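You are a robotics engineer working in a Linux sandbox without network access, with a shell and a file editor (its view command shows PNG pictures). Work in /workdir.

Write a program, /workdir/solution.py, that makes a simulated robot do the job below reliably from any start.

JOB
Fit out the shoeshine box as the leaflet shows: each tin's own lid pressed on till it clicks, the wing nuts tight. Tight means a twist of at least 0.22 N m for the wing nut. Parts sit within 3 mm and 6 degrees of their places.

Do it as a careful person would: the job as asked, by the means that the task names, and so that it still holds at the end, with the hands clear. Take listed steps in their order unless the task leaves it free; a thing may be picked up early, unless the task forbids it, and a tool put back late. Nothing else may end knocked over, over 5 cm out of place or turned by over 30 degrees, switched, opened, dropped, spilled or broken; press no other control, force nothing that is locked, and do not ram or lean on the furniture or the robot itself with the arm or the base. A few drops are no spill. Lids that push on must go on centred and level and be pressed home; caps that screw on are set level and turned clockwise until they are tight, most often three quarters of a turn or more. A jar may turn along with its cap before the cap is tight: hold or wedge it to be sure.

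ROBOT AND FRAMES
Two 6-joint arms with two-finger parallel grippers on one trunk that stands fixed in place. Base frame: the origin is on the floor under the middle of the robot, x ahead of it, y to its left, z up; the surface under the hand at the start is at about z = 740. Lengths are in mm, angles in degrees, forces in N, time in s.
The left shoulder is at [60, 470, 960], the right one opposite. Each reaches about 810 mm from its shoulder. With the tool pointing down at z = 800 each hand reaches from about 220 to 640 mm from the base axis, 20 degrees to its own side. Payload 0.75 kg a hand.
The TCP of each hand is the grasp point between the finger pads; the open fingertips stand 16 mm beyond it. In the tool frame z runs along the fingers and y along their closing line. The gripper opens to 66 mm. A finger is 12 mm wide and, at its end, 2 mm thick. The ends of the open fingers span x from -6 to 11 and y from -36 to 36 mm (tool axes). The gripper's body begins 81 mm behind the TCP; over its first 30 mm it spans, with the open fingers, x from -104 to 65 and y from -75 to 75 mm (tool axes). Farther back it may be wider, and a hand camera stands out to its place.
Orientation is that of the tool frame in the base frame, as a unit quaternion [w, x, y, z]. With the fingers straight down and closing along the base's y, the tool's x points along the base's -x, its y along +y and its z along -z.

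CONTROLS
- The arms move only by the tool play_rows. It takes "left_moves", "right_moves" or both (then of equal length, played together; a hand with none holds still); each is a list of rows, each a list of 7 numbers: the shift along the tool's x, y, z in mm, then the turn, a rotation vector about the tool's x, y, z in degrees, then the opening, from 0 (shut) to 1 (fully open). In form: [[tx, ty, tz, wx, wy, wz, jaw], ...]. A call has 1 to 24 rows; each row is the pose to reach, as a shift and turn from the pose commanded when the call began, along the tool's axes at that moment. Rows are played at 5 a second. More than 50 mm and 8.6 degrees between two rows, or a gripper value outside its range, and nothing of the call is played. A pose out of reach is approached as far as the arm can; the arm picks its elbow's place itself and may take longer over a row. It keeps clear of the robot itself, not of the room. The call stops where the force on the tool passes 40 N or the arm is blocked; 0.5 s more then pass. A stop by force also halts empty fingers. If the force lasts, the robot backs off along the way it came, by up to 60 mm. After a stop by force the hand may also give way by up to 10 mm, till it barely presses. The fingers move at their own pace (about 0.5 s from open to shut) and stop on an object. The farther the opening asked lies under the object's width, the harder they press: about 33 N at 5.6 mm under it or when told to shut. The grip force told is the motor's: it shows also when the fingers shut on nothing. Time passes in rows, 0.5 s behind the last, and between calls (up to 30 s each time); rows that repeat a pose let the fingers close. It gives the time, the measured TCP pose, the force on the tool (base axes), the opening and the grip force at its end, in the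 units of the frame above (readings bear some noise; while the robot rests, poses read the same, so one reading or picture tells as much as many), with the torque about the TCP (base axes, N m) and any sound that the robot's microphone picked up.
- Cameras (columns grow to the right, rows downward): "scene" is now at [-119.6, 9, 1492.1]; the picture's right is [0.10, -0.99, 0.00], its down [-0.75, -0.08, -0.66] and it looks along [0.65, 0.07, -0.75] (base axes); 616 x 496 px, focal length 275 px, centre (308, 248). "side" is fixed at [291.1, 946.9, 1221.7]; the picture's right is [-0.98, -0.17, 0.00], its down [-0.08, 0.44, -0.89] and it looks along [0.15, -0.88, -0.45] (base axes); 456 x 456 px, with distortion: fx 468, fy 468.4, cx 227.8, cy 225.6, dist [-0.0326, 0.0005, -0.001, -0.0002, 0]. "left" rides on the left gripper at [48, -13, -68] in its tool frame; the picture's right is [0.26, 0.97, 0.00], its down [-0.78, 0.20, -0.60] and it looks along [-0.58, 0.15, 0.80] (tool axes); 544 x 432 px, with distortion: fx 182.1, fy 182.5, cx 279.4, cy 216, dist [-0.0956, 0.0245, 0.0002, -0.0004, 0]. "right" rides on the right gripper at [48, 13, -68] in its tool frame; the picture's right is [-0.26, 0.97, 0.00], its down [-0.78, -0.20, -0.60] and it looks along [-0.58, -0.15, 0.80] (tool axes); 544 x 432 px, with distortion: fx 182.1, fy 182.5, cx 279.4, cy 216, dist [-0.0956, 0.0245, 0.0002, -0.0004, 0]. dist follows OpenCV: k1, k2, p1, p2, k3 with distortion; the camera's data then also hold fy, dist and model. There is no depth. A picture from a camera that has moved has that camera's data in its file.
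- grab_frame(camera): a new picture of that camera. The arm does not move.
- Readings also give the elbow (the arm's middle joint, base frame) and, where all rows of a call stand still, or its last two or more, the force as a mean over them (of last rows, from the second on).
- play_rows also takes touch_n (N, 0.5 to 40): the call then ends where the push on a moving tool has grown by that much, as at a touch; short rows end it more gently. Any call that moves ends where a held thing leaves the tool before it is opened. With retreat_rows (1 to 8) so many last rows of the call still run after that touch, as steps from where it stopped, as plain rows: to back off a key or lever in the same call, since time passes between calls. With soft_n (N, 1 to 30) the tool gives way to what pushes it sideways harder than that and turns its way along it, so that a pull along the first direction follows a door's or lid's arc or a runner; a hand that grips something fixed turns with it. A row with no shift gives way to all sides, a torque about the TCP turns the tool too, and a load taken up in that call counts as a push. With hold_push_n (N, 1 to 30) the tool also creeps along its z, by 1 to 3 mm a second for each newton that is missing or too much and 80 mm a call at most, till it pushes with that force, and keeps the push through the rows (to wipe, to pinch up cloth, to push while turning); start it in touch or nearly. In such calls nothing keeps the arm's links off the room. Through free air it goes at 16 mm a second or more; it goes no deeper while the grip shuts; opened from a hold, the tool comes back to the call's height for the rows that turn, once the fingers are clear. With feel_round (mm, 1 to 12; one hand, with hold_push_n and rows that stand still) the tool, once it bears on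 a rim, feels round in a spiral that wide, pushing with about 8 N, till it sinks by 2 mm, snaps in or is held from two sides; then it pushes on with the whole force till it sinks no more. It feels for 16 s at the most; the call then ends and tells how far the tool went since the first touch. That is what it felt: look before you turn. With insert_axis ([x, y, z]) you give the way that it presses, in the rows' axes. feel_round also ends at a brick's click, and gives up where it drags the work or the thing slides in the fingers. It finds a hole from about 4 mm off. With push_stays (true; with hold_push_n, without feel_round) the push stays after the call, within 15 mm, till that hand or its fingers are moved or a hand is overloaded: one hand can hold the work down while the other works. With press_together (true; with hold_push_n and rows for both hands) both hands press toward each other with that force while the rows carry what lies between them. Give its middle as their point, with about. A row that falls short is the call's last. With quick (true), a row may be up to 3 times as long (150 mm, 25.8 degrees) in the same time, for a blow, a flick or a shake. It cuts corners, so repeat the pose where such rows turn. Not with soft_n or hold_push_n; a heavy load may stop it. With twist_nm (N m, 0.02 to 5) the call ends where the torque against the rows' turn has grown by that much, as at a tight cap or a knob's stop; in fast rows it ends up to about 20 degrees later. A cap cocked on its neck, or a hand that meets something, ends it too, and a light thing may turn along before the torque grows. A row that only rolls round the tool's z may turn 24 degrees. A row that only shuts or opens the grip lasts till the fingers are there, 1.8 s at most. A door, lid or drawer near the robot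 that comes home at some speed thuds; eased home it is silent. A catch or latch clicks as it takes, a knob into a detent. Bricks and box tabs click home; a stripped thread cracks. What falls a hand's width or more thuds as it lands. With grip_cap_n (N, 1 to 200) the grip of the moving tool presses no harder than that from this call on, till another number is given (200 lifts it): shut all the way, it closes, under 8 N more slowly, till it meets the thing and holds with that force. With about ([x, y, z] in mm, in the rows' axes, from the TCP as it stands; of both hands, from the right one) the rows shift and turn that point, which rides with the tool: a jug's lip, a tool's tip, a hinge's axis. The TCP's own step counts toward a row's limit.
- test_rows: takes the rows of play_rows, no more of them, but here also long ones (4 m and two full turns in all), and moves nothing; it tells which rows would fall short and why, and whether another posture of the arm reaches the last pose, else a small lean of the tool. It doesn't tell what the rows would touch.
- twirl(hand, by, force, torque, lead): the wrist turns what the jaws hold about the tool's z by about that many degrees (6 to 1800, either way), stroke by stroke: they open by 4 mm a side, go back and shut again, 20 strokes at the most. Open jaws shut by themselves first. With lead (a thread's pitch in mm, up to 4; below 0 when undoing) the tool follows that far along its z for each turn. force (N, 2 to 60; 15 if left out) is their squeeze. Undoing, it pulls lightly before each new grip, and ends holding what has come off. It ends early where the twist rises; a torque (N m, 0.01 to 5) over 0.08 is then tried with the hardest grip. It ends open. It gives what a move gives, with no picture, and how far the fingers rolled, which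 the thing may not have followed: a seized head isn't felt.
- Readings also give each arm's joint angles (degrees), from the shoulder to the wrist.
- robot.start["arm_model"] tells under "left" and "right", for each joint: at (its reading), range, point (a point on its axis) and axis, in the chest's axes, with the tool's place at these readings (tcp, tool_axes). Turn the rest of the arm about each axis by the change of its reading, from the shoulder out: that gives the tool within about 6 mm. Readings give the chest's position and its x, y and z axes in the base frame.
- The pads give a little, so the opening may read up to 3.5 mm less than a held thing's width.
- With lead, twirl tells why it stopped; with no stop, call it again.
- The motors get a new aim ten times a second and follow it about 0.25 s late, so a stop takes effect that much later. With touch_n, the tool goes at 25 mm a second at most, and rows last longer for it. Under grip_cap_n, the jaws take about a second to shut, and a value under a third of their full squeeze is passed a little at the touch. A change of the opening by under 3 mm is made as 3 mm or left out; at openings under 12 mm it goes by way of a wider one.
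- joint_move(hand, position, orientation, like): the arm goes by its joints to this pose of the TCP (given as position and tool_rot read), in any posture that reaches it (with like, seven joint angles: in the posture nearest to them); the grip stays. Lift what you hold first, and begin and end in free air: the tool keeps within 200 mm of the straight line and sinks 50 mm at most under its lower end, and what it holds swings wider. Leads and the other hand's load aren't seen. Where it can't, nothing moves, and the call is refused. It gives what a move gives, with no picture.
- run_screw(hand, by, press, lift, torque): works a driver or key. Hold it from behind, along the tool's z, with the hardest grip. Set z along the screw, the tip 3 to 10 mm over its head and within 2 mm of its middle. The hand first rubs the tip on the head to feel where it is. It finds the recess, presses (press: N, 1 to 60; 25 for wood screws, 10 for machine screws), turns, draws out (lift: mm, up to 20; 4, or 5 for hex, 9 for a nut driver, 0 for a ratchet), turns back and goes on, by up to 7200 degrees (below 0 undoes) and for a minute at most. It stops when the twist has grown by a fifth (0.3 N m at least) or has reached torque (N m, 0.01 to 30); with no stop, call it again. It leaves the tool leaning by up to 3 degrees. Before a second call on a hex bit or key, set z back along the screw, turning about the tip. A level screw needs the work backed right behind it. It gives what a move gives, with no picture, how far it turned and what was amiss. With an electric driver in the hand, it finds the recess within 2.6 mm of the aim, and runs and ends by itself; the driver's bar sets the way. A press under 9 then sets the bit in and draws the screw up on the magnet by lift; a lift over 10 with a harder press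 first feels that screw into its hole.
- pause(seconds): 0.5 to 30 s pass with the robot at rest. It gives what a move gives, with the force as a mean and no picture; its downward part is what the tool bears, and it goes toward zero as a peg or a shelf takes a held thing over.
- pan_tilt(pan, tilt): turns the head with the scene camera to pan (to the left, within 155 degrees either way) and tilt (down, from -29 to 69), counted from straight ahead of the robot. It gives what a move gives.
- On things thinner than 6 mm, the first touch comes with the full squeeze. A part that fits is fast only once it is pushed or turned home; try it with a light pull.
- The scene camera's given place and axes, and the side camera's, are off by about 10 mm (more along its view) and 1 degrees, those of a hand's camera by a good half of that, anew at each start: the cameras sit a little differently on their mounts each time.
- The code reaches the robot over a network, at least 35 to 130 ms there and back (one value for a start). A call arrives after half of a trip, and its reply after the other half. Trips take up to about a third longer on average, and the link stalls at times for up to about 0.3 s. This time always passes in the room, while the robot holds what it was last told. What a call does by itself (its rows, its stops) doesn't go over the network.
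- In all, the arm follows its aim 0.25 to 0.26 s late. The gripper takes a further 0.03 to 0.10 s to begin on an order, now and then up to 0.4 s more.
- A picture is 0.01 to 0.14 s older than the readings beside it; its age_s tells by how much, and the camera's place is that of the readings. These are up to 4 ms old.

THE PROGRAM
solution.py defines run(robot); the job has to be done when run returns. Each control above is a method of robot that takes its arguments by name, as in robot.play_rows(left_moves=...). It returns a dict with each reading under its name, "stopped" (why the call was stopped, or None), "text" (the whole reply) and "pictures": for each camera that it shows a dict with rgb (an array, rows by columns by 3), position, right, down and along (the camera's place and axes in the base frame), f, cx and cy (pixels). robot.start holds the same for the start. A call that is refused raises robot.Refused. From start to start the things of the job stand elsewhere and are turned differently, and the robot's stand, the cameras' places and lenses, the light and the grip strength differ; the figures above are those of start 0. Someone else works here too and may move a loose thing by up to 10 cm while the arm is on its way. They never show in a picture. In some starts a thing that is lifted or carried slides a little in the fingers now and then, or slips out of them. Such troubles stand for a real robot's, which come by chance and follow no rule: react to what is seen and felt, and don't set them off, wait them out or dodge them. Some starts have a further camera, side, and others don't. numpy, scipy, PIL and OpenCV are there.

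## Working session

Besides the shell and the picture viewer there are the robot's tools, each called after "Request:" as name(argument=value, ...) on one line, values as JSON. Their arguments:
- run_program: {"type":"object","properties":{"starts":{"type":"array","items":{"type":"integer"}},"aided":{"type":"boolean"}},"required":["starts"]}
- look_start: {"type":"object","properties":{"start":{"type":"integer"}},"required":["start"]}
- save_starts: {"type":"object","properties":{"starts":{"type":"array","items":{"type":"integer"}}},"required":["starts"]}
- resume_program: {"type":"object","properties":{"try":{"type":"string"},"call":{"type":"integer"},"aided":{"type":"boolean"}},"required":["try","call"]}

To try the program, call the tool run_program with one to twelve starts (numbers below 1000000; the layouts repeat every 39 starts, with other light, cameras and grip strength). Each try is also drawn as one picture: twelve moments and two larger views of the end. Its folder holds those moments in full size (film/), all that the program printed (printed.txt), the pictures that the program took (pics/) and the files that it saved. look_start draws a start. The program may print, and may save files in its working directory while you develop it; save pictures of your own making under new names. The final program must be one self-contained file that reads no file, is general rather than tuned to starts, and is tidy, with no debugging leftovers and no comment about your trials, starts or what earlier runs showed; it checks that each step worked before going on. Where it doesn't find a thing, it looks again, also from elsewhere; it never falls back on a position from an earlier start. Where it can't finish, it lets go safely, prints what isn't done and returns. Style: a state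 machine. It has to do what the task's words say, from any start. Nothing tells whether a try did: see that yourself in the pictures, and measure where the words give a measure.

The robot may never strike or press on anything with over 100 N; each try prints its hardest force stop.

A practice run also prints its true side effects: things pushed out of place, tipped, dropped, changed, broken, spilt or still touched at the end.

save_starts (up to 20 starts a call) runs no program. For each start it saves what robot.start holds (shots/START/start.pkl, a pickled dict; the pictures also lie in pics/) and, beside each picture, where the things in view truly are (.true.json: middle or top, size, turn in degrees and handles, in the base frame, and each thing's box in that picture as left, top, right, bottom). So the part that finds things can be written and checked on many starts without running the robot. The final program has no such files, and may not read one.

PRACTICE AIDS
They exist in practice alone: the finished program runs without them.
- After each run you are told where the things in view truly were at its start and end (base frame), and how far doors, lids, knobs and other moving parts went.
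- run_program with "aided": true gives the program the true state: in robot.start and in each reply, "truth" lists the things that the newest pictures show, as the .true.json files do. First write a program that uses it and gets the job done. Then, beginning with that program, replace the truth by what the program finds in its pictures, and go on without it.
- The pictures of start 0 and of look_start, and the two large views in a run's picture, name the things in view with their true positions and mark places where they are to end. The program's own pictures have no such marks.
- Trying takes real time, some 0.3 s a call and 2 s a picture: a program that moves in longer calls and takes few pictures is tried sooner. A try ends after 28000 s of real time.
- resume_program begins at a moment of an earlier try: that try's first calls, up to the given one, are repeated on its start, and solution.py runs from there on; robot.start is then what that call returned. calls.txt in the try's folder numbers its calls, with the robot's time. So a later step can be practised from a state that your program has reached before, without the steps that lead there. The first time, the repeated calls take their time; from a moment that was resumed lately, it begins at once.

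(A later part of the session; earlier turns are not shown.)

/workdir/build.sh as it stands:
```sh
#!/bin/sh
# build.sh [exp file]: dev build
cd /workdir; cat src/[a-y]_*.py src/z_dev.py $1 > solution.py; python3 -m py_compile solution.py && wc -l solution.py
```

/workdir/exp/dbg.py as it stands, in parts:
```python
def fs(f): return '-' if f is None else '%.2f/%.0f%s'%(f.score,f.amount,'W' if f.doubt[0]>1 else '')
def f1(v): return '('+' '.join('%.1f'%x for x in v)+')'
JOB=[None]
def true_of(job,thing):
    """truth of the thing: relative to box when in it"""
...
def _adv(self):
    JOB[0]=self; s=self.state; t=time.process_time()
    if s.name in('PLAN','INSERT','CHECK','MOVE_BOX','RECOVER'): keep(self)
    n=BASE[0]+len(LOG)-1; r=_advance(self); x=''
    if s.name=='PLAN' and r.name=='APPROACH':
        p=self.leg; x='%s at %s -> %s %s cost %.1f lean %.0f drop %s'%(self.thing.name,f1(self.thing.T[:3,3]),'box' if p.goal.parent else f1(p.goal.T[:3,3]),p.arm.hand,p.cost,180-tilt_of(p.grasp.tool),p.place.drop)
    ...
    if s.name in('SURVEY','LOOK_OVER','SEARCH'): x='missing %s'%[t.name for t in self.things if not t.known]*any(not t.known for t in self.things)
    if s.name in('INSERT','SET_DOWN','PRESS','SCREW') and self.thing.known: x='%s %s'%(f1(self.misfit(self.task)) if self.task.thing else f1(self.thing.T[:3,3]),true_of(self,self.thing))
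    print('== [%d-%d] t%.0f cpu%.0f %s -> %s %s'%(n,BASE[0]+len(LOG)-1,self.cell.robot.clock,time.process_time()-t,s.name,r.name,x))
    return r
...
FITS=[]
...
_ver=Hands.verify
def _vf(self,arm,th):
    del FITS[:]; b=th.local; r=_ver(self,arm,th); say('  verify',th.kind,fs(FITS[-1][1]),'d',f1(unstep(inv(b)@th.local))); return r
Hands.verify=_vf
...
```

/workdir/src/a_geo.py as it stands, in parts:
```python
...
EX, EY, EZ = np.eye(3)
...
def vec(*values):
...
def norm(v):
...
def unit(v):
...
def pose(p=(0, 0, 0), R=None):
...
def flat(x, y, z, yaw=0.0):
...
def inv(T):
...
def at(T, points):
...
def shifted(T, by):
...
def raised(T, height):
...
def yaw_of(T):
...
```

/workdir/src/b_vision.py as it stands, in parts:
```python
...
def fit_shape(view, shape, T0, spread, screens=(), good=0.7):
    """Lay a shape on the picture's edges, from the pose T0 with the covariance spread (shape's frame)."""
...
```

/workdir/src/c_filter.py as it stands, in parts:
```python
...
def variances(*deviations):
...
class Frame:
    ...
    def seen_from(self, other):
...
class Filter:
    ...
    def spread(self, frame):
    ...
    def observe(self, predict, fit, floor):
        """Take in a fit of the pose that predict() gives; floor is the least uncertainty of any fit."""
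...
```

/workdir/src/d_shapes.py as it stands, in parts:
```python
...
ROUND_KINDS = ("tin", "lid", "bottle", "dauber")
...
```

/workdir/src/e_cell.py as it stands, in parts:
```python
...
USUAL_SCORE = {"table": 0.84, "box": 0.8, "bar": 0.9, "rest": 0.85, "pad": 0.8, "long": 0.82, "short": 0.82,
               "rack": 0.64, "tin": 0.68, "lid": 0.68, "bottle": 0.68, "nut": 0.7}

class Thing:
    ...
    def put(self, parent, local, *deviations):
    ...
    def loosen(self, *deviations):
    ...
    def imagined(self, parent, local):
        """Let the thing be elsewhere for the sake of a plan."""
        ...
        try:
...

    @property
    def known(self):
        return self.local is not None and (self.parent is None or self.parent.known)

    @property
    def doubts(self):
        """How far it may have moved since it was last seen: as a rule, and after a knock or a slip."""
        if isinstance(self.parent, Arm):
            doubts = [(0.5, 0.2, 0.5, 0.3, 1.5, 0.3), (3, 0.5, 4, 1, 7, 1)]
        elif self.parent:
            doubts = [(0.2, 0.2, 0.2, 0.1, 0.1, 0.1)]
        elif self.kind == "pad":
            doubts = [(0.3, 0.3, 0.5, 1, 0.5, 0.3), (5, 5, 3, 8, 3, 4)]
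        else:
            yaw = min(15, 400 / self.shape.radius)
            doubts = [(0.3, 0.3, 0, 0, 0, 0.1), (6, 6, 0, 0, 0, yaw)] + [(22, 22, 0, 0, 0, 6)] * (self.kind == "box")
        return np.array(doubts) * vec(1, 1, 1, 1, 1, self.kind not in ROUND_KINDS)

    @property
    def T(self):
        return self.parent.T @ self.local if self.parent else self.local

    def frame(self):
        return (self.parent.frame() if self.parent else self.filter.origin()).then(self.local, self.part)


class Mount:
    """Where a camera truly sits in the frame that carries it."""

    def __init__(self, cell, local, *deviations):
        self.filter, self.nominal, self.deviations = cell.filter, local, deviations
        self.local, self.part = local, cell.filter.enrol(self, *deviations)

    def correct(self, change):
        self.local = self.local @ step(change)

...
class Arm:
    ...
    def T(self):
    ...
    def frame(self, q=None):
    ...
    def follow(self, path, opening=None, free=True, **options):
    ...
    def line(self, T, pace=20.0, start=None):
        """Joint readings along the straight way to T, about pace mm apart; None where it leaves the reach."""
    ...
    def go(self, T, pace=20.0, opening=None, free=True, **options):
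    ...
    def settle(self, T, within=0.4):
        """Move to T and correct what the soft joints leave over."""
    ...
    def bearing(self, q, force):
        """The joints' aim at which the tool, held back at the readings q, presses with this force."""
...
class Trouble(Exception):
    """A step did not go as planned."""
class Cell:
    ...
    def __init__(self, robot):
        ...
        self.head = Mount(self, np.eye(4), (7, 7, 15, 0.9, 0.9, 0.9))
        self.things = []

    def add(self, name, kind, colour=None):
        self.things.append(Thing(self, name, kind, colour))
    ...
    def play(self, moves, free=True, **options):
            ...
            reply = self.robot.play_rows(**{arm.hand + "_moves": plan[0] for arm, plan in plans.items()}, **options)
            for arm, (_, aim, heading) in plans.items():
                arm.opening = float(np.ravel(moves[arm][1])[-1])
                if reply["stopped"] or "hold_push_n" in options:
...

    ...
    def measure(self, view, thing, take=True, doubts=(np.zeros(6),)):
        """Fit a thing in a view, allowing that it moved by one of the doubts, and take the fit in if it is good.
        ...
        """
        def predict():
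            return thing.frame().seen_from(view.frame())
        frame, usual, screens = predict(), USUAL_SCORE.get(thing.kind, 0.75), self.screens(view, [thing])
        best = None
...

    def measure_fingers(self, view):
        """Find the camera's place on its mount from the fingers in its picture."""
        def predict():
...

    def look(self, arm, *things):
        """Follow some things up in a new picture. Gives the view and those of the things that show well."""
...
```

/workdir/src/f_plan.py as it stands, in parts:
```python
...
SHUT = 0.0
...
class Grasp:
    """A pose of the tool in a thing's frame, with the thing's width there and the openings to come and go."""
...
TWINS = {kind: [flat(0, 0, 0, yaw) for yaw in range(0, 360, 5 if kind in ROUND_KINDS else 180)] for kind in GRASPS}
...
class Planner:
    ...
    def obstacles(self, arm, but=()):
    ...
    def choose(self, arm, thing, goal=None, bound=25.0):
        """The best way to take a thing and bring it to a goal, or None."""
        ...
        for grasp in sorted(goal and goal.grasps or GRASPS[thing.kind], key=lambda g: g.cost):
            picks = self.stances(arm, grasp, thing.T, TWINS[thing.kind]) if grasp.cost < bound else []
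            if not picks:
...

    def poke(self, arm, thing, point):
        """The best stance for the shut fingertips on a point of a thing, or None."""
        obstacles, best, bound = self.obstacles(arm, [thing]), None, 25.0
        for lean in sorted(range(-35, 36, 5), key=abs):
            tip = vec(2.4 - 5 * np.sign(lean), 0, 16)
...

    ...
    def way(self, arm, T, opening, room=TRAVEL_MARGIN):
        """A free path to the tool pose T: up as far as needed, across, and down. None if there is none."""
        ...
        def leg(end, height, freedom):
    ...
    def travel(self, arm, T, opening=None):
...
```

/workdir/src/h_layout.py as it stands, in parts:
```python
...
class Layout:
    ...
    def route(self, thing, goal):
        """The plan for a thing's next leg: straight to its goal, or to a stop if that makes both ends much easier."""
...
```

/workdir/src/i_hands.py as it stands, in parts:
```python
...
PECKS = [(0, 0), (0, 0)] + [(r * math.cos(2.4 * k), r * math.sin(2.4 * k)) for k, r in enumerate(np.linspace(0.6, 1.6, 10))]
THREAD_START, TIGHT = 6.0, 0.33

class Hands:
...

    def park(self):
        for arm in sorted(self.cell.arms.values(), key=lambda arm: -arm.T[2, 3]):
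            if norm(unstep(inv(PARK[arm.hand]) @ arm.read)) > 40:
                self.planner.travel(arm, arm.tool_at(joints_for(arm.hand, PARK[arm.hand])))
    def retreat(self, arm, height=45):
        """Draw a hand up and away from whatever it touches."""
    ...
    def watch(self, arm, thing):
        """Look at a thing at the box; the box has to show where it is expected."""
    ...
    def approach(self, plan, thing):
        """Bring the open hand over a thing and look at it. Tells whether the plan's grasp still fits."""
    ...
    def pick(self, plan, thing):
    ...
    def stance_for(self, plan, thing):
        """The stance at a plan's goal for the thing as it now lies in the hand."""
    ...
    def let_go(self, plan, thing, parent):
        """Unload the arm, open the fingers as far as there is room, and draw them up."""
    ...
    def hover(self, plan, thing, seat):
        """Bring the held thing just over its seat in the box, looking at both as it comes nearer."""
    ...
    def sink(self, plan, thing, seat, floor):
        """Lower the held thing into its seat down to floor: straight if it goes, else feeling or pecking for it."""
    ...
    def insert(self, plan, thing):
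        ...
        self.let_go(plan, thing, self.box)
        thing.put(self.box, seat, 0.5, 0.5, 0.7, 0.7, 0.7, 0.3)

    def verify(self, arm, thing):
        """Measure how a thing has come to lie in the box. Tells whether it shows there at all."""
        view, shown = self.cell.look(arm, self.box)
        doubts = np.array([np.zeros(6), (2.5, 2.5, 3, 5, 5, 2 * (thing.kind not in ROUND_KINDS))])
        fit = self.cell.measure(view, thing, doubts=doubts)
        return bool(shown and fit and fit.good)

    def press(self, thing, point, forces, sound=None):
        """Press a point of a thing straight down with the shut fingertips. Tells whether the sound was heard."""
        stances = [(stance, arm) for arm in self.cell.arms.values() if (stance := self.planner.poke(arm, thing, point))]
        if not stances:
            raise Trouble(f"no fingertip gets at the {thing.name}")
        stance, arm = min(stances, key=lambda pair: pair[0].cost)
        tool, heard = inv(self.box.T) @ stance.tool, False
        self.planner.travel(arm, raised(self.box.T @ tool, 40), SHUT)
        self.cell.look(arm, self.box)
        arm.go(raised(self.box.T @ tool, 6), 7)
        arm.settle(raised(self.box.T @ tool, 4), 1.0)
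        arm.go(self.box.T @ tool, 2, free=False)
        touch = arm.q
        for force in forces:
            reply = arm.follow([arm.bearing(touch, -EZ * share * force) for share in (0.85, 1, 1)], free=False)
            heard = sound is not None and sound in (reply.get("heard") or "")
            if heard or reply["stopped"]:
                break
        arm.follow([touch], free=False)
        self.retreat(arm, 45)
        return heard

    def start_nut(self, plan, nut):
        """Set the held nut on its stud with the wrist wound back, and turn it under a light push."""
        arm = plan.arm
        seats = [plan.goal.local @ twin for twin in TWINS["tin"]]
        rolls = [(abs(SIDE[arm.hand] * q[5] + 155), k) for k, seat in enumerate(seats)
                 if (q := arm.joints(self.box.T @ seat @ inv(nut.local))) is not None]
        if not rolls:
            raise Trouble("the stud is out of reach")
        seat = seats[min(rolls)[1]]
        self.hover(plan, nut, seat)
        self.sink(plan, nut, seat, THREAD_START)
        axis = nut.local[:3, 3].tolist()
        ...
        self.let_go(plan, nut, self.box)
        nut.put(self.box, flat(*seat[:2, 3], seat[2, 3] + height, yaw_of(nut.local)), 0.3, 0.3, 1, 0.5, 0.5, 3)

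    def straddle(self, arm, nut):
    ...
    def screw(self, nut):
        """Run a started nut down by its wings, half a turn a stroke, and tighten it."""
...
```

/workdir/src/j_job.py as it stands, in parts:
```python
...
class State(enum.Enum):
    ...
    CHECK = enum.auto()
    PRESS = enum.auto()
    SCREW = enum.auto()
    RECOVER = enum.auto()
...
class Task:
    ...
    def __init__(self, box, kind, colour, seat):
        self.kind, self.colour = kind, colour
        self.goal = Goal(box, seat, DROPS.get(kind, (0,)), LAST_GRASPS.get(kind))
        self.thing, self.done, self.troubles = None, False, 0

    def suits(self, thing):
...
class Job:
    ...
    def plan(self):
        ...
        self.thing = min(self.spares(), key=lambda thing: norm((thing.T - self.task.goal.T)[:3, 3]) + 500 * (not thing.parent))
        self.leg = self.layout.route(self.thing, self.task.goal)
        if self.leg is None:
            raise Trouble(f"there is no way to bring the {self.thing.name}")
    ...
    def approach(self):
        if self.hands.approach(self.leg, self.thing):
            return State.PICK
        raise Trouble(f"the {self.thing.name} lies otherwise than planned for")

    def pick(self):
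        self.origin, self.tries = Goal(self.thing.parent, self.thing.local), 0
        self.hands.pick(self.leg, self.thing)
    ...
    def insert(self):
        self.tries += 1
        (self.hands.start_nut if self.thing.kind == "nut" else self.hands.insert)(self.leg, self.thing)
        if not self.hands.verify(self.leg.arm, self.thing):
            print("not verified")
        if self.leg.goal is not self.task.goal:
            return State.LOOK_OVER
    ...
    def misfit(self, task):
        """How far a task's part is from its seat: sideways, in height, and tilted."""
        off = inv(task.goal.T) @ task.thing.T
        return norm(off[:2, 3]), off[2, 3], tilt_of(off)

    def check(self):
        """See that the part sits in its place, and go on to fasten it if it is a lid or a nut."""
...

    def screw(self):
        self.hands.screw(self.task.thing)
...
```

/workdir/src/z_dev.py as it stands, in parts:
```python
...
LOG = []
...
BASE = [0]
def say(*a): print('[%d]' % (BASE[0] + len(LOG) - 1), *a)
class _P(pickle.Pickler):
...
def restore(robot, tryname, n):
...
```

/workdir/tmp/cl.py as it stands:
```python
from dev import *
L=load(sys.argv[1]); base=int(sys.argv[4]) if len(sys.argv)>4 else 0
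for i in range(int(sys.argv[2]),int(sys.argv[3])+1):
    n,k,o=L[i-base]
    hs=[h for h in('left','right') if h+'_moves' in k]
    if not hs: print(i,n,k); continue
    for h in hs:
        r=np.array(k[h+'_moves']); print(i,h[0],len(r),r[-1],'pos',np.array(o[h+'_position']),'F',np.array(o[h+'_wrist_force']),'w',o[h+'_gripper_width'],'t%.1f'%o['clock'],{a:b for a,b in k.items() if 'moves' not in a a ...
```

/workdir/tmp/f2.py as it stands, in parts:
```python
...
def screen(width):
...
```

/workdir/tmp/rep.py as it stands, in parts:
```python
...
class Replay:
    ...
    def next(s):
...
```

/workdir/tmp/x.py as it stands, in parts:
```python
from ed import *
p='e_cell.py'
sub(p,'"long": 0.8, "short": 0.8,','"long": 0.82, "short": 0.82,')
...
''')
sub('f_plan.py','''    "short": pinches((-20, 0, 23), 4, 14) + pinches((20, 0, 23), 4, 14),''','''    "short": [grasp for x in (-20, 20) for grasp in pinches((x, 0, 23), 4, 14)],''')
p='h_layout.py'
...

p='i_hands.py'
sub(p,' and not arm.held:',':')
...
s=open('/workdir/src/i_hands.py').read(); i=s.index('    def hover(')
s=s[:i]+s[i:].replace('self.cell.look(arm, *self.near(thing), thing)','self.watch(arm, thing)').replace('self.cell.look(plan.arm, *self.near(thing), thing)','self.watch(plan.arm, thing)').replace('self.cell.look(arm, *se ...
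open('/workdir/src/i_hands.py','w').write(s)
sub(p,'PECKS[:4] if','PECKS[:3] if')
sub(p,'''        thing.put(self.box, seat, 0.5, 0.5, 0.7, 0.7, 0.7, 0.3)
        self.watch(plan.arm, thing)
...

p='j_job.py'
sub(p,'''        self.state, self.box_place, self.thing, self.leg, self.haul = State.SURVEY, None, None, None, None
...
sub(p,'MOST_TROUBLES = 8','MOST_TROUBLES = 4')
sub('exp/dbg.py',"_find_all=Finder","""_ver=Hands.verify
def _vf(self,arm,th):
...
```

View /workdir/tmp/a.png

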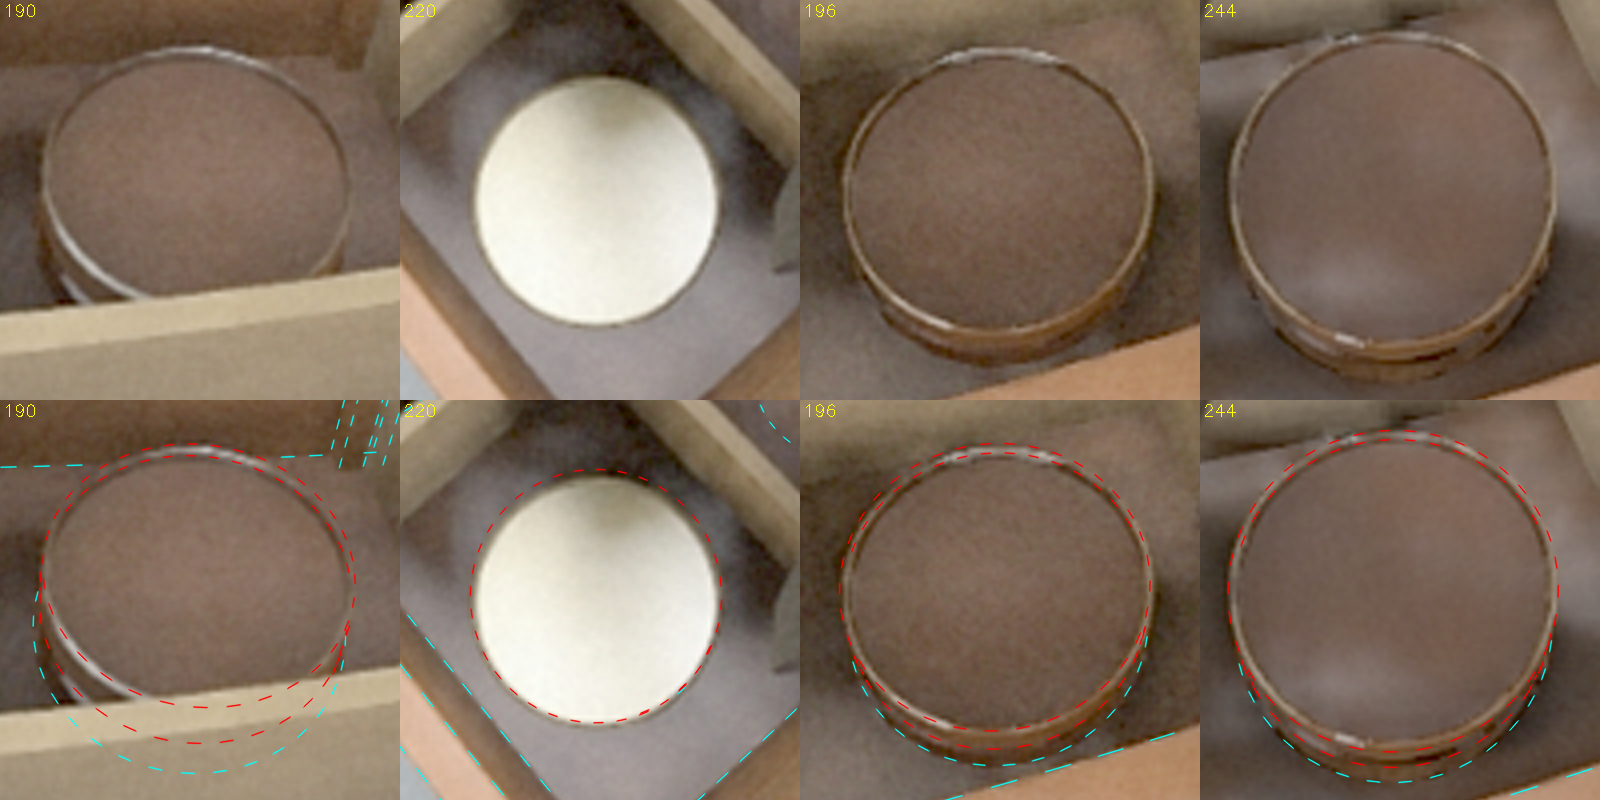

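```bash
cd /workdir
cat > tmp/e1.py <<'E'
from tmp.ed import *
sub('z_dev.py',"def say(*a): print('[%d]' % (BASE[0] + len(LOG) - 1), *a)","""TRACE = []
def note(*a):
    if not TRACE: TRACE.append(open('trace.txt', 'w'))
    _print(*a, file=TRACE[0], flush=True)
_print = print
def print(*a, **k):
    _print('[%d]' % (BASE[0] + len(LOG) - 1), *a, **k); note('>>>', *a)
def say(*a): note('[%d]' % (BASE[0] + len(LOG) - 1), *a)""")
sub('exp/dbg.py',"    print('== [","    note('== [")
sub('exp/dbg.py',"if s.name in('INSERT','SET_DOWN','PRESS','SCREW')","if s.name in('INSERT','SET_DOWN','PRESS','SCREW','NUDGE')")
sub('exp/dbg.py',"say('  verify',th.kind,fs(FITS[-1][1]),","say('  verify',th.kind,[fs(f) for t,f in FITS],")
sub('e_cell.py','''        self.things = []

''','''        self.things, self.sounds = [], []

''')
sub('e_cell.py','''            for arm, (_, aim, heading) in plans.items():
''','''            self.sounds += [reply["heard"]] if reply.get("heard") else []
            for arm, (_, aim, heading) in plans.items():
''')
sub('e_cell.py','''"rack": 0.64, "tin": 0.68, "lid": 0.68,''','''"rack": 0.64, "tin": 0.68, "lid": 0.76,''')
cut('i_hands.py','    def verify(','    def start_nut','''    def verify(self, arm, thing):
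        """Measure how a thing has come to lie in the box: as believed, unless the picture speaks for a higher pose."""
        view, shown = self.cell.look(arm, self.box)
        if not shown:
            raise Trouble("the box is not where it was")
        askew = vec(3, 3, 2.5, 7, 7, 2 * (thing.kind not in ROUND_KINDS))
        fit = self.cell.measure(view, thing, False, [np.zeros(6), askew])
        if fit and fit.good and fit.doubt.any() and (inv(thing.T) @ view.frame().T @ fit.T)[2, 3] < -1 and thing.kind != "lid":
            fit = self.cell.measure(view, thing, False)
        if fit and fit.good:
            self.cell.take_in(view, thing, fit)
        return bool(fit and fit.good)

    def touch(self, thing, point):
        """Set the shut fingertips of the hand that gets there best on a point of a thing. Gives that arm."""
        stances = [(stance, arm) for arm in self.cell.arms.values() if (stance := self.planner.poke(arm, thing, point))]
        if not stances:
            raise Trouble(f"no fingertip gets at the {thing.name}")
        stance, arm = min(stances, key=lambda pair: pair[0].cost)
        tool = inv(self.box.T) @ stance.tool
        self.park(but=arm)
        self.planner.travel(arm, raised(self.box.T @ tool, 40), SHUT)
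        self.cell.look(arm, self.box)
        arm.go(raised(self.box.T @ tool, 6), 7)
        arm.settle(raised(self.box.T @ tool, 4), 1.2)
        arm.go(self.box.T @ tool, 2, free=False)
        return arm

    def leave(self, arm, thing):
        """Take the fingertips off a thing, and see how it lies now."""
        self.retreat(arm, 45)
        self.verify(arm, thing)

    def press(self, lid):
        """Press a lid straight down, harder and harder, till it clicks."""
        arm, known = self.touch(lid, (0, 0, LID_TOP)), len(self.cell.sounds)
        touch = arm.q
        for force in PRESS_FORCES:
            stopped = arm.follow([arm.bearing(touch, -EZ * share * force) for share in (0.85, 1, 1)], free=False)["stopped"]
            if stopped or self.cell.sounds[known:]:
                break
        if not stopped:
            arm.follow([arm.bearing(touch, -EZ * share * force) for share in (0.6, 0.2)], free=False)
        self.leave(arm, lid)

    def nudge(self, thing, way):
        """Draw a thing that hangs on a rim a little along way, with a fingertip pressed lightly on its top."""
        arm = self.touch(thing, np.r_[(thing.T[:3, :3].T @ unit(way))[:2] * 6, thing.shape.high[2]])
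        path = [arm.q] * 2 + (arm.line(shifted(arm.T, way), 1.5) or [])
        arm.follow([arm.bearing(q, -EZ * NUDGE_FORCE) for q in path], free=False)
        self.leave(arm, thing)

''')
sub('i_hands.py','''    def park(self):
        for arm in sorted(self.cell.arms.values(), key=lambda arm: -arm.T[2, 3]):
            if norm(''','''    def park(self, but=None):
        for arm in sorted(self.cell.arms.values(), key=lambda arm: -arm.T[2, 3]):
            if arm is not but and norm(''')
sub('i_hands.py','THREAD_START, TIGHT = 6.0, 0.33','LID_TOP, PRESS_FORCES, NUDGE_FORCE = 10.4, (8, 16, 24, 30, 36), 5.0\nTHREAD_START, TIGHT = 6.0, 0.33')
cut('e_cell.py','''        def predict():
            return thing.frame().seen_from(view.frame())
        frame, usual''','    def measure_fingers','''        frame, usual = thing.frame().seen_from(view.frame()), USUAL_SCORE.get(thing.kind, 0.75)
        best, screens = None, self.screens(view, [thing])
        for doubt in doubts:
            fit = fit_shape(view, thing.shape, frame.T, self.filter.spread(frame) + variances(doubt), screens, usual)
            if fit and fit.amount >= 5 and (best is None or fit.score > best.score + 0.07):
                best, fit.doubt, fit.good = fit, doubt, fit.score > 0.78 * usual
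            if best and best.score > 0.95 * usual:
                break
        if take and best and best.good:
            self.take_in(view, thing, best)
        return best

    def take_in(self, view, thing, fit):
        floor = variances([0.08 + norm(at(fit.T, thing.shape.middle)) / 1500] * 3, [0.06] * 3)
        thing.loosen(fit.doubt)
        self.filter.observe(lambda: thing.frame().seen_from(view.frame()), fit, floor)

''')
sub('i_hands.py','''        thing.put(self.box, seat, 0.5, 0.5, 0.7, 0.7, 0.7, 0.3)''','''        thing.put(self.box, seat, 0.7, 0.7, 0.3, 0.3, 0.3, 0.3)''')
sub('j_job.py','''    PRESS = enum.auto()
''','''    NUDGE = enum.auto()
    PRESS = enum.auto()
''')
sub('j_job.py','''        self.thing, self.done, self.troubles = None, False, 0
''','''        self.thing, self.done, self.troubles, self.nudges, self.presses, self.first_sound = None, False, 0, 0, 0, 0
''')
sub('j_job.py','''        self.tries += 1
''','''        self.tries += 1
        self.task.first_sound = len(self.cell.sounds)
''')
cut('j_job.py','    def check(self):','    def screw(self)','''    @property
    def clicked(self):
        return any("snap" in sound for sound in self.cell.sounds[self.task.first_sound:])

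    def check(self):
        """See that the part sits in its place, and go on to fasten it if it is a lid or a nut."""
        task = self.task
        if task.kind == "nut":
            return State.SCREW
        aside, high, tilt = self.misfit(task)
        if aside > 3 or high > 2.5 + (task.kind == "lid") or tilt > 4.5:
            if task.kind == "lid" and aside < 10 and task.nudges < 4:
                return State.NUDGE
            task.thing.seated, task.thing = False, None
            raise Trouble(f"the {self.thing.name} does not sit right")
        if task.kind == "lid" and not self.clicked:
            if task.presses < 2:
                return State.PRESS
            print(f"no click was heard from the {task.thing.name}")
        task.done = True
        return State.LOOK_OVER

    def nudge(self):
        """A lid that hangs on its tin's rim has to go toward its high side, a tin that hangs on its pocket's the other way."""
        self.task.nudges += 1
        low_side = unit(self.task.thing.T[:3, 2] * vec(1, 1, 0))
        self.hands.nudge(self.task.thing, low_side * (6 if self.clicked or self.task.nudges == 3 else -6))
        return State.CHECK

    def press(self):
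        self.task.presses += 1
        self.hands.press(self.task.thing)
        return State.CHECK

''')
sub('j_job.py','''        self.leg = self.layout.route(self.thing, self.task.goal)
''','''        if self.task.kind == "lid":
            tin = next(task.thing for task in self.tasks if (task.kind, task.colour) == ("tin", self.task.colour))
            self.task.goal.local = flat(*(tin.local[:2, 3] + 0.4 * (self.task.seat - tin.local)[:2, 3]), self.task.seat[2, 3])
        self.leg = self.layout.route(self.thing, self.task.goal)
''')
sub('j_job.py','self.kind, self.colour = kind, colour','self.kind, self.colour, self.seat = kind, colour, seat')
sub('j_job.py','off = inv(task.goal.T) @ task.thing.T','off = inv(task.seat) @ task.thing.local')
sub('j_job.py','''        if self.hands.approach(self.leg, self.thing):
            return State.PICK
        raise Trouble(f"the {self.thing.name} lies otherwise than planned for")
''','''        if self.hands.approach(self.leg, self.thing):
            return State.PICK
        self.task.troubles += 0.5
        self.hands.retreat(self.leg.arm)
        return State.PLAN
''')
E
./py tmp/e1.py
cat > exp/e30.py <<'E'
# drop tolerance of the middle lid + nudge
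def upgrade(job):
    job.cell.sounds=getattr(job.cell,'sounds',[])
    for t in job.tasks:
        for k,v in dict(seat=t.goal.local,nudges=0,presses=0,first_sound=0).items():
            if not hasattr(t,k): setattr(t,k,v)
    return job
def main(robot):
    job=upgrade(restore(robot,'028_start36',275)); JOB[0]=job; H=job.hands; lid=job.thing; task=job.task; seat=task.seat
    tin=job.tasks[4].thing; tin.put(job.box,flat(-0.5,-39,5),.5,.5,.2,.2,.2,0)
    rng=np.random.default_rng(1)
    for k,(off,drop) in enumerate([(0,8),(1,8),(1.5,8),(2,8),(2.5,8),(3,8),(1,13),(1.5,13),(2,13),(2.5,13),(3,13),(4,13)]):
        a=rng.uniform(0,6.28); c=lid.local if False else None
        task.goal.local=flat(tin.local[0,3]+off*math.cos(a),tin.local[1,3]+off*math.sin(a),seat[2,3]); task.goal.drops=(drop,)
        plan=job.leg; st=H.stance_for(plan,lid); s=task.goal.local@st.twin
        H.hover(plan,lid,s); H.sink(plan,lid,s,drop); job.cell.look(plan.arm,job.box,tin,lid); rel=(inv(job.box.T)@lid.T)[:3,3]-tin.local[:3,3]
        H.let_go(plan,lid,job.box); lid.put(job.box,flat(*tin.local[:2,3],20)@st.twin,.7,.7,.3,.3,.3,.3); ok=H.verify(plan.arm,lid); task.thing=lid
        print(off,drop,'rel',f1(rel),ok,f1(job.misfit(task)),true_of(job,lid),'tin',true_of(job,tin)[12:],job.cell.sounds)
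        for n in range(3):
            if job.misfit(task)[2]<4.5: break
            H.nudge(lid,-6*unit(lid.T[:3,2]*vec(1,1,0))); print('    nudged',f1(job.misfit(task)),true_of(job,lid),job.cell.sounds)
        if job.cell.sounds: break
        tin.put(job.box,flat(*((tin.local+lid.local)[:2,3]/2),5),.6,.6,.2,.2,.2,0)
        task.goal.drops=range(8,19,2); H.park(but=plan.arm); job.leg=job.planner.choose(plan.arm,lid,task.goal,40); H.approach(job.leg,lid); H.pick(job.leg,lid)
E
./build.sh "exp/dbg.py exp/e30.py"
```

```text
2698 solution.py
```

Request:
resume_program(try="028_start36", call=275, aided=true)

```text
start 36: the program ran to its end; ended at 596 s after 145 calls; force stops 0; side effects: none; picture: runs/029_start36/film.png
truly, at the start (base frame, mm): shoeshine box middle [470.0, -5.0, 815.0], turned -80.0 degrees; long divider middle [451.0, -223.0, 764.0], turned -2.0 degrees; short divider middle [449.0, -265.0, 764.0], turned -2.0 degrees; short divider middle [448.0, -307.0, 764.0], turned -2.0 degrees; small black polish tin middle [379.0, 315.0, 751.0], turned -66.0 degrees; small brown polish tin middle [507.0, 215.0, 751.0], turned 48.0 degrees; small neutral polish tin middle [522.0, 357.0, 751.0], turned -41.0 degrees; blue-capped bottle middle [602.0, 310.0, 784.0], turned -179.0 degrees; red-capped bottle middle [621.0, 56.0, 784.0], turned -19.0 degrees; round dauber middle [527.0, -479.0, 782.0], turned 22.0 degrees; round dauber middle [719.0, -403.0, 782.0], turned 73.0 degrees; footrest bar middle [285.0, -14.0, 748.0], turned -92.0 degrees; rubber-topped foot pad middle [395.0, -400.0, 760.0], turned 0.0 degrees; black tin lid middle [520.0, 446.0, 745.0], turned -95.0 degrees; brown tin lid middle [331.0, 215.0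, 745.0], turned -179.0 degrees; neutral tin lid middle [269.0, 361.0, 745.0], turned -102.0 degrees
truly, at the end (base frame, mm): shoeshine box middle [436.0, 2.0, 815.0], turned -90.0 degrees; long divider middle [436.0, 2.0, 770.0], turned -90.0 degrees; short divider middle [436.0, 49.0, 770.0], turned 180.0 degrees; short divider middle [436.0, -45.0, 770.0], turned 180.0 degrees; small black polish tin middle [398.0, 97.0, 756.0], turned 145.0 degrees; small brown polish tin middle [397.0, 3.0, 756.0], turned 57.0 degrees; small neutral polish tin middle [397.0, -92.0, 756.0], turned -109.0 degrees; blue-capped bottle middle [602.0, 310.0, 784.0], turned -179.0 degrees; red-capped bottle middle [621.0, 56.0, 784.0], turned -19.0 degrees; round dauber middle [527.0, -479.0, 782.0], turned 22.0 degrees; round dauber middle [719.0, -403.0, 782.0], turned 73.0 degrees; footrest bar middle [285.0, -14.0, 748.0], turned -92.0 degrees; rubber-topped foot pad middle [395.0, -400.0, 760.0], turned 0.0 degrees; black tin lid middle [398.0, 97.0, 764.0], turned -116.0 degrees; brown tin lid middle [397.0, 4.0, 765.0], turned 4.0 degrees; neutral tin lid middle [269.0, 361.0, 745.0], turned -102.0 degrees
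[293] 0 8 rel (-0.9 -0.5 21.2) True (0.4 0.7 0.1) true in box (-1.0 -39.0 20.0) tilt 0 tin (-1.0 -39.0 5.0) tilt 0 []
[314] 1 8 rel (0.0 -1.6 22.3) True (0.8 0.6 0.2) true in box (-2.0 -39.0 20.0) tilt 0 tin (-1.0 -40.0 5.0) tilt 0 []
[339] 1.5 8 rel (-0.6 0.4 20.3) True (0.4 0.6 0.2) true in box (-1.0 -40.0 20.0) tilt 0 tin (-1.0 -39.0 5.0) tilt 0 []
[362] 2 8 rel (1.0 -1.2 20.4) True (0.6 0.5 0.2) true in box (-2.0 -40.0 20.0) tilt 0 tin (-2.0 -40.0 5.0) tilt 0 []
[387] 2.5 8 rel (-1.1 1.5 20.5) True (1.3 0.6 0.2) true in box (-2.0 -40.0 20.0) tilt 0 tin (-2.0 -40.0 5.0) tilt 0 []
[412] 3 8 rel (-2.1 0.6 23.0) True (3.0 1.3 11.1) true in box (-5.0 -39.0 17.0) tilt 11 tin (-1.0 -39.0 5.0) tilt 0 []
[420]     nudged (0.7 -2.6 5.3) true in box (-2.0 -39.0 20.0) tilt 0 []
Traceback (most recent call last):
  File "solution.py", line 2600, in run
    try: main(Rec(robot))
         ~~~~^^^^^^^^^^^^
  File "solution.py", line 2695, in main
    H.nudge(lid,-6*unit(lid.T[:3,2]*vec(1,1,0))); print('    nudged',f1(job.misfit(task)),true_of(job,lid),job.cell.sounds)
    ~~~~~~~^^^^^^^^^^^^^^^^^^^^^^^^^^^^^^^^^^^^^
  File "solution.py", line 2157, in nudge
    arm = self.touch(thing, np.r_[(thing.T[:3, :3].T @ unit(way))[:2] * 6, thing.shape.high[2]])
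  File "solution.py", line 2127, in touch
    raise Trouble(f"no fingertip gets at the {thing.name}")
<run_path>.Trouble: no fingertip gets at the brown lid
[420] calls 146 real 163 cpu 23
```

```bash
cd /workdir && cat > tmp/e1.py <<'E'
from tmp.ed import *
cut('i_hands.py','    def verify(','    def touch','''    def verify(self, arm, thing, seat):
        """Measure how a thing has come to lie in the box: in its seat, unless the picture speaks for a higher pose."""
        thing.put(self.box, seat, 0.8, 0.8, 0.3, 0.3, 0.3, 0.3)
        view, shown = self.cell.look(arm, self.box)
        if not shown:
            raise Trouble("the box is not where it was")
        seated = self.cell.measure(view, thing, False)
        with thing.imagined(self.box, raised(seat, 3)):
            askew = self.cell.measure(view, thing, False, [vec(3, 3, 2, 7, 7, 2 * (thing.kind not in ROUND_KINDS))])
        if askew and askew.good and (inv(thing.T) @ view.frame().T @ askew.T)[2, 3] > 0:
            seated = askew if not seated or askew.score > seated.score + 0.07 else seated
        if seated and seated.good:
            self.cell.take_in(view, thing, seated)
        return bool(seated and seated.good)

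''')
cut('i_hands.py','    def leave(','    def press','')
sub('i_hands.py','''        self.leave(arm, lid)
''','''        self.retreat(arm)
        return arm
''')
sub('i_hands.py','''        self.leave(arm, thing)
''','''        self.retreat(arm)
        return arm
''')
sub('i_hands.py','''        thing.put(self.box, seat, 0.7, 0.7, 0.3, 0.3, 0.3, 0.3)
''','''        return seat
''')
sub('i_hands.py','''        nut.put(self.box, flat(*seat[:2, 3], seat[2, 3] + height, yaw_of(nut.local)), 0.3, 0.3, 1, 0.5, 0.5, 3)''','''        nut.put(self.box, flat(*seat[:2, 3], seat[2, 3] + height, yaw_of(nut.local)), 0.3, 0.3, 1, 0.5, 0.5, 3)
        self.watch(arm, nut)''')
sub('j_job.py','''        (self.hands.start_nut if self.thing.kind == "nut" else self.hands.insert)(self.leg, self.thing)
        if not self.hands.verify(self.leg.arm, self.thing):
            print("not verified")
''','''        if self.thing.kind == "nut":
            self.hands.start_nut(self.leg, self.thing)
        elif not self.hands.verify(self.leg.arm, self.thing, self.hands.insert(self.leg, self.thing)):
            print("not verified")
''')
sub('j_job.py','''        self.hands.nudge(self.task.thing, low_side * (6 if self.clicked or self.task.nudges == 3 else -6))
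''','''        arm = self.hands.nudge(self.task.thing, low_side * (6 if self.clicked or self.task.nudges == 3 else -6))
        self.hands.verify(arm, self.task.thing, raised(self.task.goal.local, 0.5))
''')
sub('j_job.py','''        self.hands.press(self.task.thing)
''','''        self.hands.verify(self.hands.press(self.task.thing), self.task.thing, self.task.goal.local)
''')
sub('f_plan.py','''self.obstacles(arm, [thing]), None, 25.0
        for lean''','''self.obstacles(arm, [thing] + [t for t in self.cell.things if t.kind == "tin"]), None, 25.0
        for lean''')
sub('exp/dbg.py','''def _vf(self,arm,th):
    del FITS[:]; b=th.local; r=_ver(self,arm,th);''','''def _vf(self,arm,th,b):
    del FITS[:]; r=_ver(self,arm,th,b);''')
E
./py tmp/e1.py; sed -n '1,7p' exp/e30.py | tail -6 >> exp/dbg.py
cat > exp/e31.py <<'E'
def main(robot):
    job=upgrade(restore(robot,'028_start36',176)); JOB[0]=job; H=job.hands; tin=job.thing; task=job.task; seat=task.seat
    rng=np.random.default_rng(2)
    for k,(off,drop) in enumerate([(1.5,9),(2,9),(2.5,9),(3,9),(3.5,9),(4,9),(1.5,15),(2,15),(2.5,15),(3,15),(3.5,15),(4.5,15)]):
        a=rng.uniform(0,6.28)
        task.goal.local=shifted(seat,(off*math.cos(a),off*math.sin(a),0)); task.goal.drops=(drop,)
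        plan=job.leg; st=H.stance_for(plan,tin); s=task.goal.local@st.twin
        H.hover(plan,tin,s); H.sink(plan,tin,s,drop); job.cell.look(plan.arm,job.box,tin); rel=(inv(job.box.T)@tin.T)[:3,3]-seat[:3,3]
        H.let_go(plan,tin,job.box); ok=H.verify(plan.arm,tin,seat@st.twin); task.thing=tin
        print(off,drop,'rel',f1(rel),ok,[fs(f) for t,f in FITS[1:]],f1(job.misfit(task)),true_of(job,tin))
        task.goal.drops=(9,); job.leg=job.planner.choose(plan.arm,tin,task.goal,40); H.approach(job.leg,tin); H.pick(job.leg,tin)
E
./build.sh "exp/dbg.py exp/e31.py"
```

```text
2693 solution.py
```

Request:
resume_program(try="028_start36", call=176, aided=true)

```text
start 36: the program ran to its end; ended at 310 s after 13 calls; force stops 0; side effects: none; picture: runs/030_start36/film.png
truly, at the start (base frame, mm): shoeshine box middle [470.0, -5.0, 815.0], turned -80.0 degrees; long divider middle [451.0, -223.0, 764.0], turned -2.0 degrees; short divider middle [449.0, -265.0, 764.0], turned -2.0 degrees; short divider middle [448.0, -307.0, 764.0], turned -2.0 degrees; small black polish tin middle [379.0, 315.0, 751.0], turned -66.0 degrees; small brown polish tin middle [507.0, 215.0, 751.0], turned 48.0 degrees; small neutral polish tin middle [522.0, 357.0, 751.0], turned -41.0 degrees; blue-capped bottle middle [602.0, 310.0, 784.0], turned -179.0 degrees; red-capped bottle middle [621.0, 56.0, 784.0], turned -19.0 degrees; round dauber middle [527.0, -479.0, 782.0], turned 22.0 degrees; round dauber middle [719.0, -403.0, 782.0], turned 73.0 degrees; footrest bar middle [285.0, -14.0, 748.0], turned -92.0 degrees; rubber-topped foot pad middle [395.0, -400.0, 760.0], turned 0.0 degrees; black tin lid middle [520.0, 446.0, 745.0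], turned -95.0 degrees; brown tin lid middle [331.0, 215.0, 745.0], turned -179.0 degrees; neutral tin lid middle [269.0, 361.0, 745.0], turned -102.0 degrees
truly, at the end (base frame, mm): shoeshine box middle [436.0, 2.0, 815.0], turned -90.0 degrees; long divider middle [436.0, 2.0, 770.0], turned -90.0 degrees; short divider middle [436.0, 50.0, 770.0], turned 180.0 degrees; short divider middle [436.0, -45.0, 770.0], turned 180.0 degrees; small black polish tin middle [398.0, 97.0, 756.0], turned 145.0 degrees; small brown polish tin middle [396.0, 3.0, 756.0], turned -8.0 degrees; small neutral polish tin middle [522.0, 357.0, 751.0], turned -41.0 degrees; blue-capped bottle middle [602.0, 310.0, 784.0], turned -179.0 degrees; red-capped bottle middle [621.0, 56.0, 784.0], turned -19.0 degrees; round dauber middle [527.0, -479.0, 782.0], turned 22.0 degrees; round dauber middle [719.0, -403.0, 782.0], turned 73.0 degrees; footrest bar middle [285.0, -14.0, 748.0], turned -92.0 degrees; rubber-topped foot pad middle [395.0, -400.0, 760.0], turned 0.0 degrees; black tin lid middle [520.0, 446.0, 745.0], turned -95.0 degrees; brown tin lid middle [331.0, 215.0, 745.0], turned -179.0 degrees; neutral tin lid middle [269.0, 361.0, 745.0], turned -102.0 degrees
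[189] 1.5 9 rel (-0.2 1.0 9.7) True ['0.76/61', '0.77/59W'] (1.2 -0.1 0.1) true in box (-1.0 -40.0 5.0) tilt 0
Traceback (most recent call last):
  File "solution.py", line 2602, in run
    try: main(Rec(robot))
         ~~~~^^^^^^^^^^^^
  File "solution.py", line 2693, in main
    task.goal.drops=(9,); job.leg=job.planner.choose(plan.arm,tin,task.goal,40); H.approach(job.leg,tin); H.pick(job.leg,tin)
                                                                                 ~~~~~~~~~~^^^^^^^^^^^^^
  File "solution.py", line 2003, in approach
    arm, hold, expected = plan.arm, plan.pick.twin @ plan.grasp.tool, thing.T
                          ^^^^^^^^
AttributeError: 'NoneType' object has no attribute 'arm'
[189] calls 14 real 14 cpu 2
```

```bash
cd /workdir && cat > tmp/e1.py <<'E'
from tmp.ed import *
sub('f_plan.py','''            picks = self.stances(arm, grasp, thing.T, TWINS[thing.kind]) if''','''            if thing.parent and thing.kind in ("tin", "lid"):
                grasp = Grasp(grasp.tool, grasp.width, 5, grasp.cost)
            picks = self.stances(arm, grasp, thing.T, TWINS[thing.kind]) if''')
E
./py tmp/e1.py; sed -i 's/task.goal.drops=(9,); job.leg/task.goal.drops=(12,); task.goal.local=seat; job.leg/' exp/e31.py; ./build.sh "exp/dbg.py exp/e31.py"
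```

```text
2695 solution.py
```

Request:
resume_program(try="028_start36", call=176, aided=true)

```text
start 36: the program ran to its end; ended at 576 s after 300 calls; force stops 0; side effects: shine tin brown is still touched; picture: runs/031_start36/film.png
truly, at the start (base frame, mm): shoeshine box middle [470.0, -5.0, 815.0], turned -80.0 degrees; long divider middle [451.0, -223.0, 764.0], turned -2.0 degrees; short divider middle [449.0, -265.0, 764.0], turned -2.0 degrees; short divider middle [448.0, -307.0, 764.0], turned -2.0 degrees; small black polish tin middle [379.0, 315.0, 751.0], turned -66.0 degrees; small brown polish tin middle [507.0, 215.0, 751.0], turned 48.0 degrees; small neutral polish tin middle [522.0, 357.0, 751.0], turned -41.0 degrees; blue-capped bottle middle [602.0, 310.0, 784.0], turned -179.0 degrees; red-capped bottle middle [621.0, 56.0, 784.0], turned -19.0 degrees; round dauber middle [527.0, -479.0, 782.0], turned 22.0 degrees; round dauber middle [719.0, -403.0, 782.0], turned 73.0 degrees; footrest bar middle [285.0, -14.0, 748.0], turned -92.0 degrees; rubber-topped foot pad middle [395.0, -400.0, 760.0], turned 0.0 degrees; black tin lid middle [520.0, 446.0, 745.0], turned -95.0 degrees; brown tin lid middle [331.0, 215.0, 745.0], turned -179.0 degrees; neutral tin lid middle [269.0, 361.0, 745.0], turned -102.0 degrees
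truly, at the end (base frame, mm): shoeshine box middle [436.0, 2.0, 815.0], turned -90.0 degrees; long divider middle [436.0, 3.0, 770.0], turned -90.0 degrees; short divider middle [436.0, 49.0, 770.0], turned 180.0 degrees; short divider middle [436.0, -45.0, 770.0], turned 180.0 degrees; small black polish tin middle [398.0, 97.0, 756.0], turned 145.0 degrees; small brown polish tin middle [396.0, 4.0, 777.0], turned -98.0 degrees; small neutral polish tin middle [522.0, 357.0, 751.0], turned -41.0 degrees; blue-capped bottle middle [602.0, 310.0, 784.0], turned -179.0 degrees; red-capped bottle middle [621.0, 56.0, 784.0], turned -19.0 degrees; round dauber middle [527.0, -479.0, 782.0], turned 22.0 degrees; round dauber middle [719.0, -403.0, 782.0], turned 73.0 degrees; footrest bar middle [285.0, -14.0, 748.0], turned -92.0 degrees; rubber-topped foot pad middle [395.0, -400.0, 760.0], turned 0.0 degrees; black tin lid middle [520.0, 446.0, 745.0], turned -95.0 degrees; brown tin lid middle [331.0, 215.0, 745.0], turned -179.0 degrees; neutral tin lid middle [269.0, 361.0, 745.0], turned -102.0 degrees
[192] 1.5 9 rel (0.3 1.0 9.8) True ['0.75/61', '0.76/59W'] (0.9 0.1 0.1) true in box (-0.0 -38.0 5.0) tilt 0
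[217] 2 9 rel (2.4 2.9 0.5) True ['0.76/62', '0.73/62W'] (1.5 0.2 0.1) true in box (1.0 -38.0 5.0) tilt 0
[244] 2.5 9 rel (0.6 -3.0 8.2) True ['0.72/62', '0.80/62W'] (1.0 0.1 0.1) true in box (-0.0 -38.0 5.0) tilt 0
[267] 3 9 rel (2.0 3.0 10.4) True ['0.74/62', '0.76/62W'] (0.7 0.0 0.2) true in box (-0.0 -40.0 5.0) tilt 0
[292] 3.5 9 rel (-1.9 -1.0 11.5) True ['0.73/61', '0.74/60W'] (0.6 0.1 0.0) true in box (-0.0 -39.0 5.0) tilt 0
[314] 4 9 rel (-0.3 -3.6 9.6) True ['0.69/61', '0.78/61W'] (0.9 0.2 0.1) true in box (-1.0 -38.0 5.0) tilt 0
[339] 1.5 15 rel (0.3 1.2 13.9) True ['0.73/61', '0.70/60W'] (1.4 0.1 0.2) true in box (-1.0 -40.0 5.0) tilt 0
[364] 2 15 rel (2.9 1.5 15.6) True ['0.71/60', '0.76/59W'] (0.7 0.1 0.1) true in box (-1.0 -39.0 5.0) tilt 0
[389] 2.5 15 rel (0.5 1.6 14.9) True ['0.78/60', '0.79/61W'] (0.6 0.1 0.1) true in box (-1.0 -40.0 5.0) tilt 0
[414] 3 15 rel (-1.5 -1.7 17.0) True ['0.71/60', '0.79/60W'] (0.9 0.0 0.0) true in box (-0.0 -38.0 5.0) tilt 0
[440] 3.5 15 rel (-2.4 -1.6 15.2) True ['0.39/61', '0.76/60W'] (8.8 3.5 7.1) true in box (-0.0 -31.0 4.0) tilt 9
[464] 4.5 15 rel (2.5 4.4 15.7) False ['0.36/61', '0.76/62W'] (0.0 0.0 0.0) true in box (-9.0 -39.0 4.0) tilt 9
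[476] calls 301 real 256 cpu 26
```

```bash
cd /workdir && awk -F'[][]' '$2>=192 && $2<=217' runs/031_start36/trace.txt | cut -c1-170; ./py tmp/cl.py 031_start36 205 217 176
```

```text
[192]   look box 0.82/406 d (0.0 -0.0 0.0 0.0 0.0 0.0)  w65.9
[192]   verify tin ['0.82/406', '0.75/61', '0.76/59W'] d (0.8 0.5 0.1 0.0 -0.1 0.0)
[194]   look box 0.78/348 bar 0.97/42 tin 0.73/65 d (0.1 -0.0 0.1 0.0 -0.1 0.0) seat (0.1 1.0 0.2) tilt 0.2 w58.9
[196]   look tin 0.65/66 d (-0.0 -0.0 0.1 -0.1 -0.1 -0.0) seat (0.1 1.0 0.3) tilt 0.3 w58.9
[200]   look tin 0.65/74 d (0.8 -0.0 -0.3 -0.6 0.4 0.0) seat (1.1 1.5 20.3) tilt 0.8 w51.2
[202]   look box 0.78/347 tin 0.69/74 d (0.0 0.1 0.1 0.1 -0.1 0.0) seat (-1.9 -0.3 42.7) tilt 0.1 w51.2
[204]   look box 0.80/254 tin 0.65/74 d (0.2 -0.0 -0.3 -0.0 -0.1 0.0) seat (-2.5 -1.3 18.7) tilt 0.5 w51.2
[206]   look box 0.75/245 tin 0.73/75W d (-1.7 0.1 5.2 0.5 -1.7 -0.0) seat (0.4 2.1 19.5) tilt 2.6 w51.2
[213]   look box 0.77/203 tin 0.72/57W d (3.7 0.2 -5.9 -0.5 -1.1 0.0) seat (3.0 1.0 0.5) tilt 0.9 w51.2
[217]   look box 0.78/361 d (0.2 -0.0 0.0 0.0 0.0 0.0)  w57.0
[217]   verify tin ['0.78/361', '0.76/62', '0.73/62W'] d (1.5 -0.1 0.2 -0.0 -0.1 0.0)
205 l 2 [-3.83 -2.71  4.66 -0.   -0.91  0.06  0.  ] pos [399.9   1.  790.5] F [-2.7  2.9  2.6] w 51.2 t324.4   
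206 grab_frame {'camera': 'left'}
207 l 3 [ 1.43  1.86  8.39  0.6   2.47 -0.18  0.  ] pos [398.3   0.4 780.9] F [-6.3  8.4  2.2] w 51.2 t326.4   
208 l 1 [-0.16  1.33  0.48 -0.25  0.03 -0.24  0.  ] pos [398.2  -0.1 780.8] F [-4.7  6.6  3.1] w 51.2 t327.2   
209 l 1 [ -4.91   0.31 -14.02   0.21  -1.44  -0.17   0.  ] pos [398.4  -0.1 780.9] F [ 4.4 -7.2 -2.5] w 51.2 t328.0   
210 l 1 [ 0.1   0.51  0.16 -0.04  0.01 -0.    0.  ] pos [398.7   0.1 781.1] F [ 5.  -7.5 -1.2] w 51.2 t328.8   
211 l 1 [ 8.82  0.87 17.25 -0.38  1.81  0.09  0.  ] pos [397.7   0.7 779.6] F [-0.8 -1.   4.2] w 51.2 t329.6   
212 l 1 [-4.36 -0.8  -2.7   0.35 -0.68  0.11  0.  ] pos [397.4   0.2 777.6] F [-7.7  9.7  1.5] w 51.2 t330.4   
213 grab_frame {'camera': 'left'}
214 l 1 [ 0.9  -1.74 -0.1  -0.08  0.15  0.12  0.  ] pos [397.4  -0.1 777.6] F [-4.6  4.3  2.1] w 51.2 t331.5   
215 l 1 [ 0.09 -0.11 -0.01 -0.04  0.01  0.01  0.87] pos [399.1  -0.9 778.8] F [-5.2  7.1  1.7] w 57.0 t332.9   
216 l 6 [-14.6   -1.21 -60.98   0.55  -1.54   0.05   0.87] pos [399.6  -0.1 821.6] F [ 1.2 -1.8 -4.2] w 57.0 t334.7   
217 grab_frame {'camera': 'left'}
```

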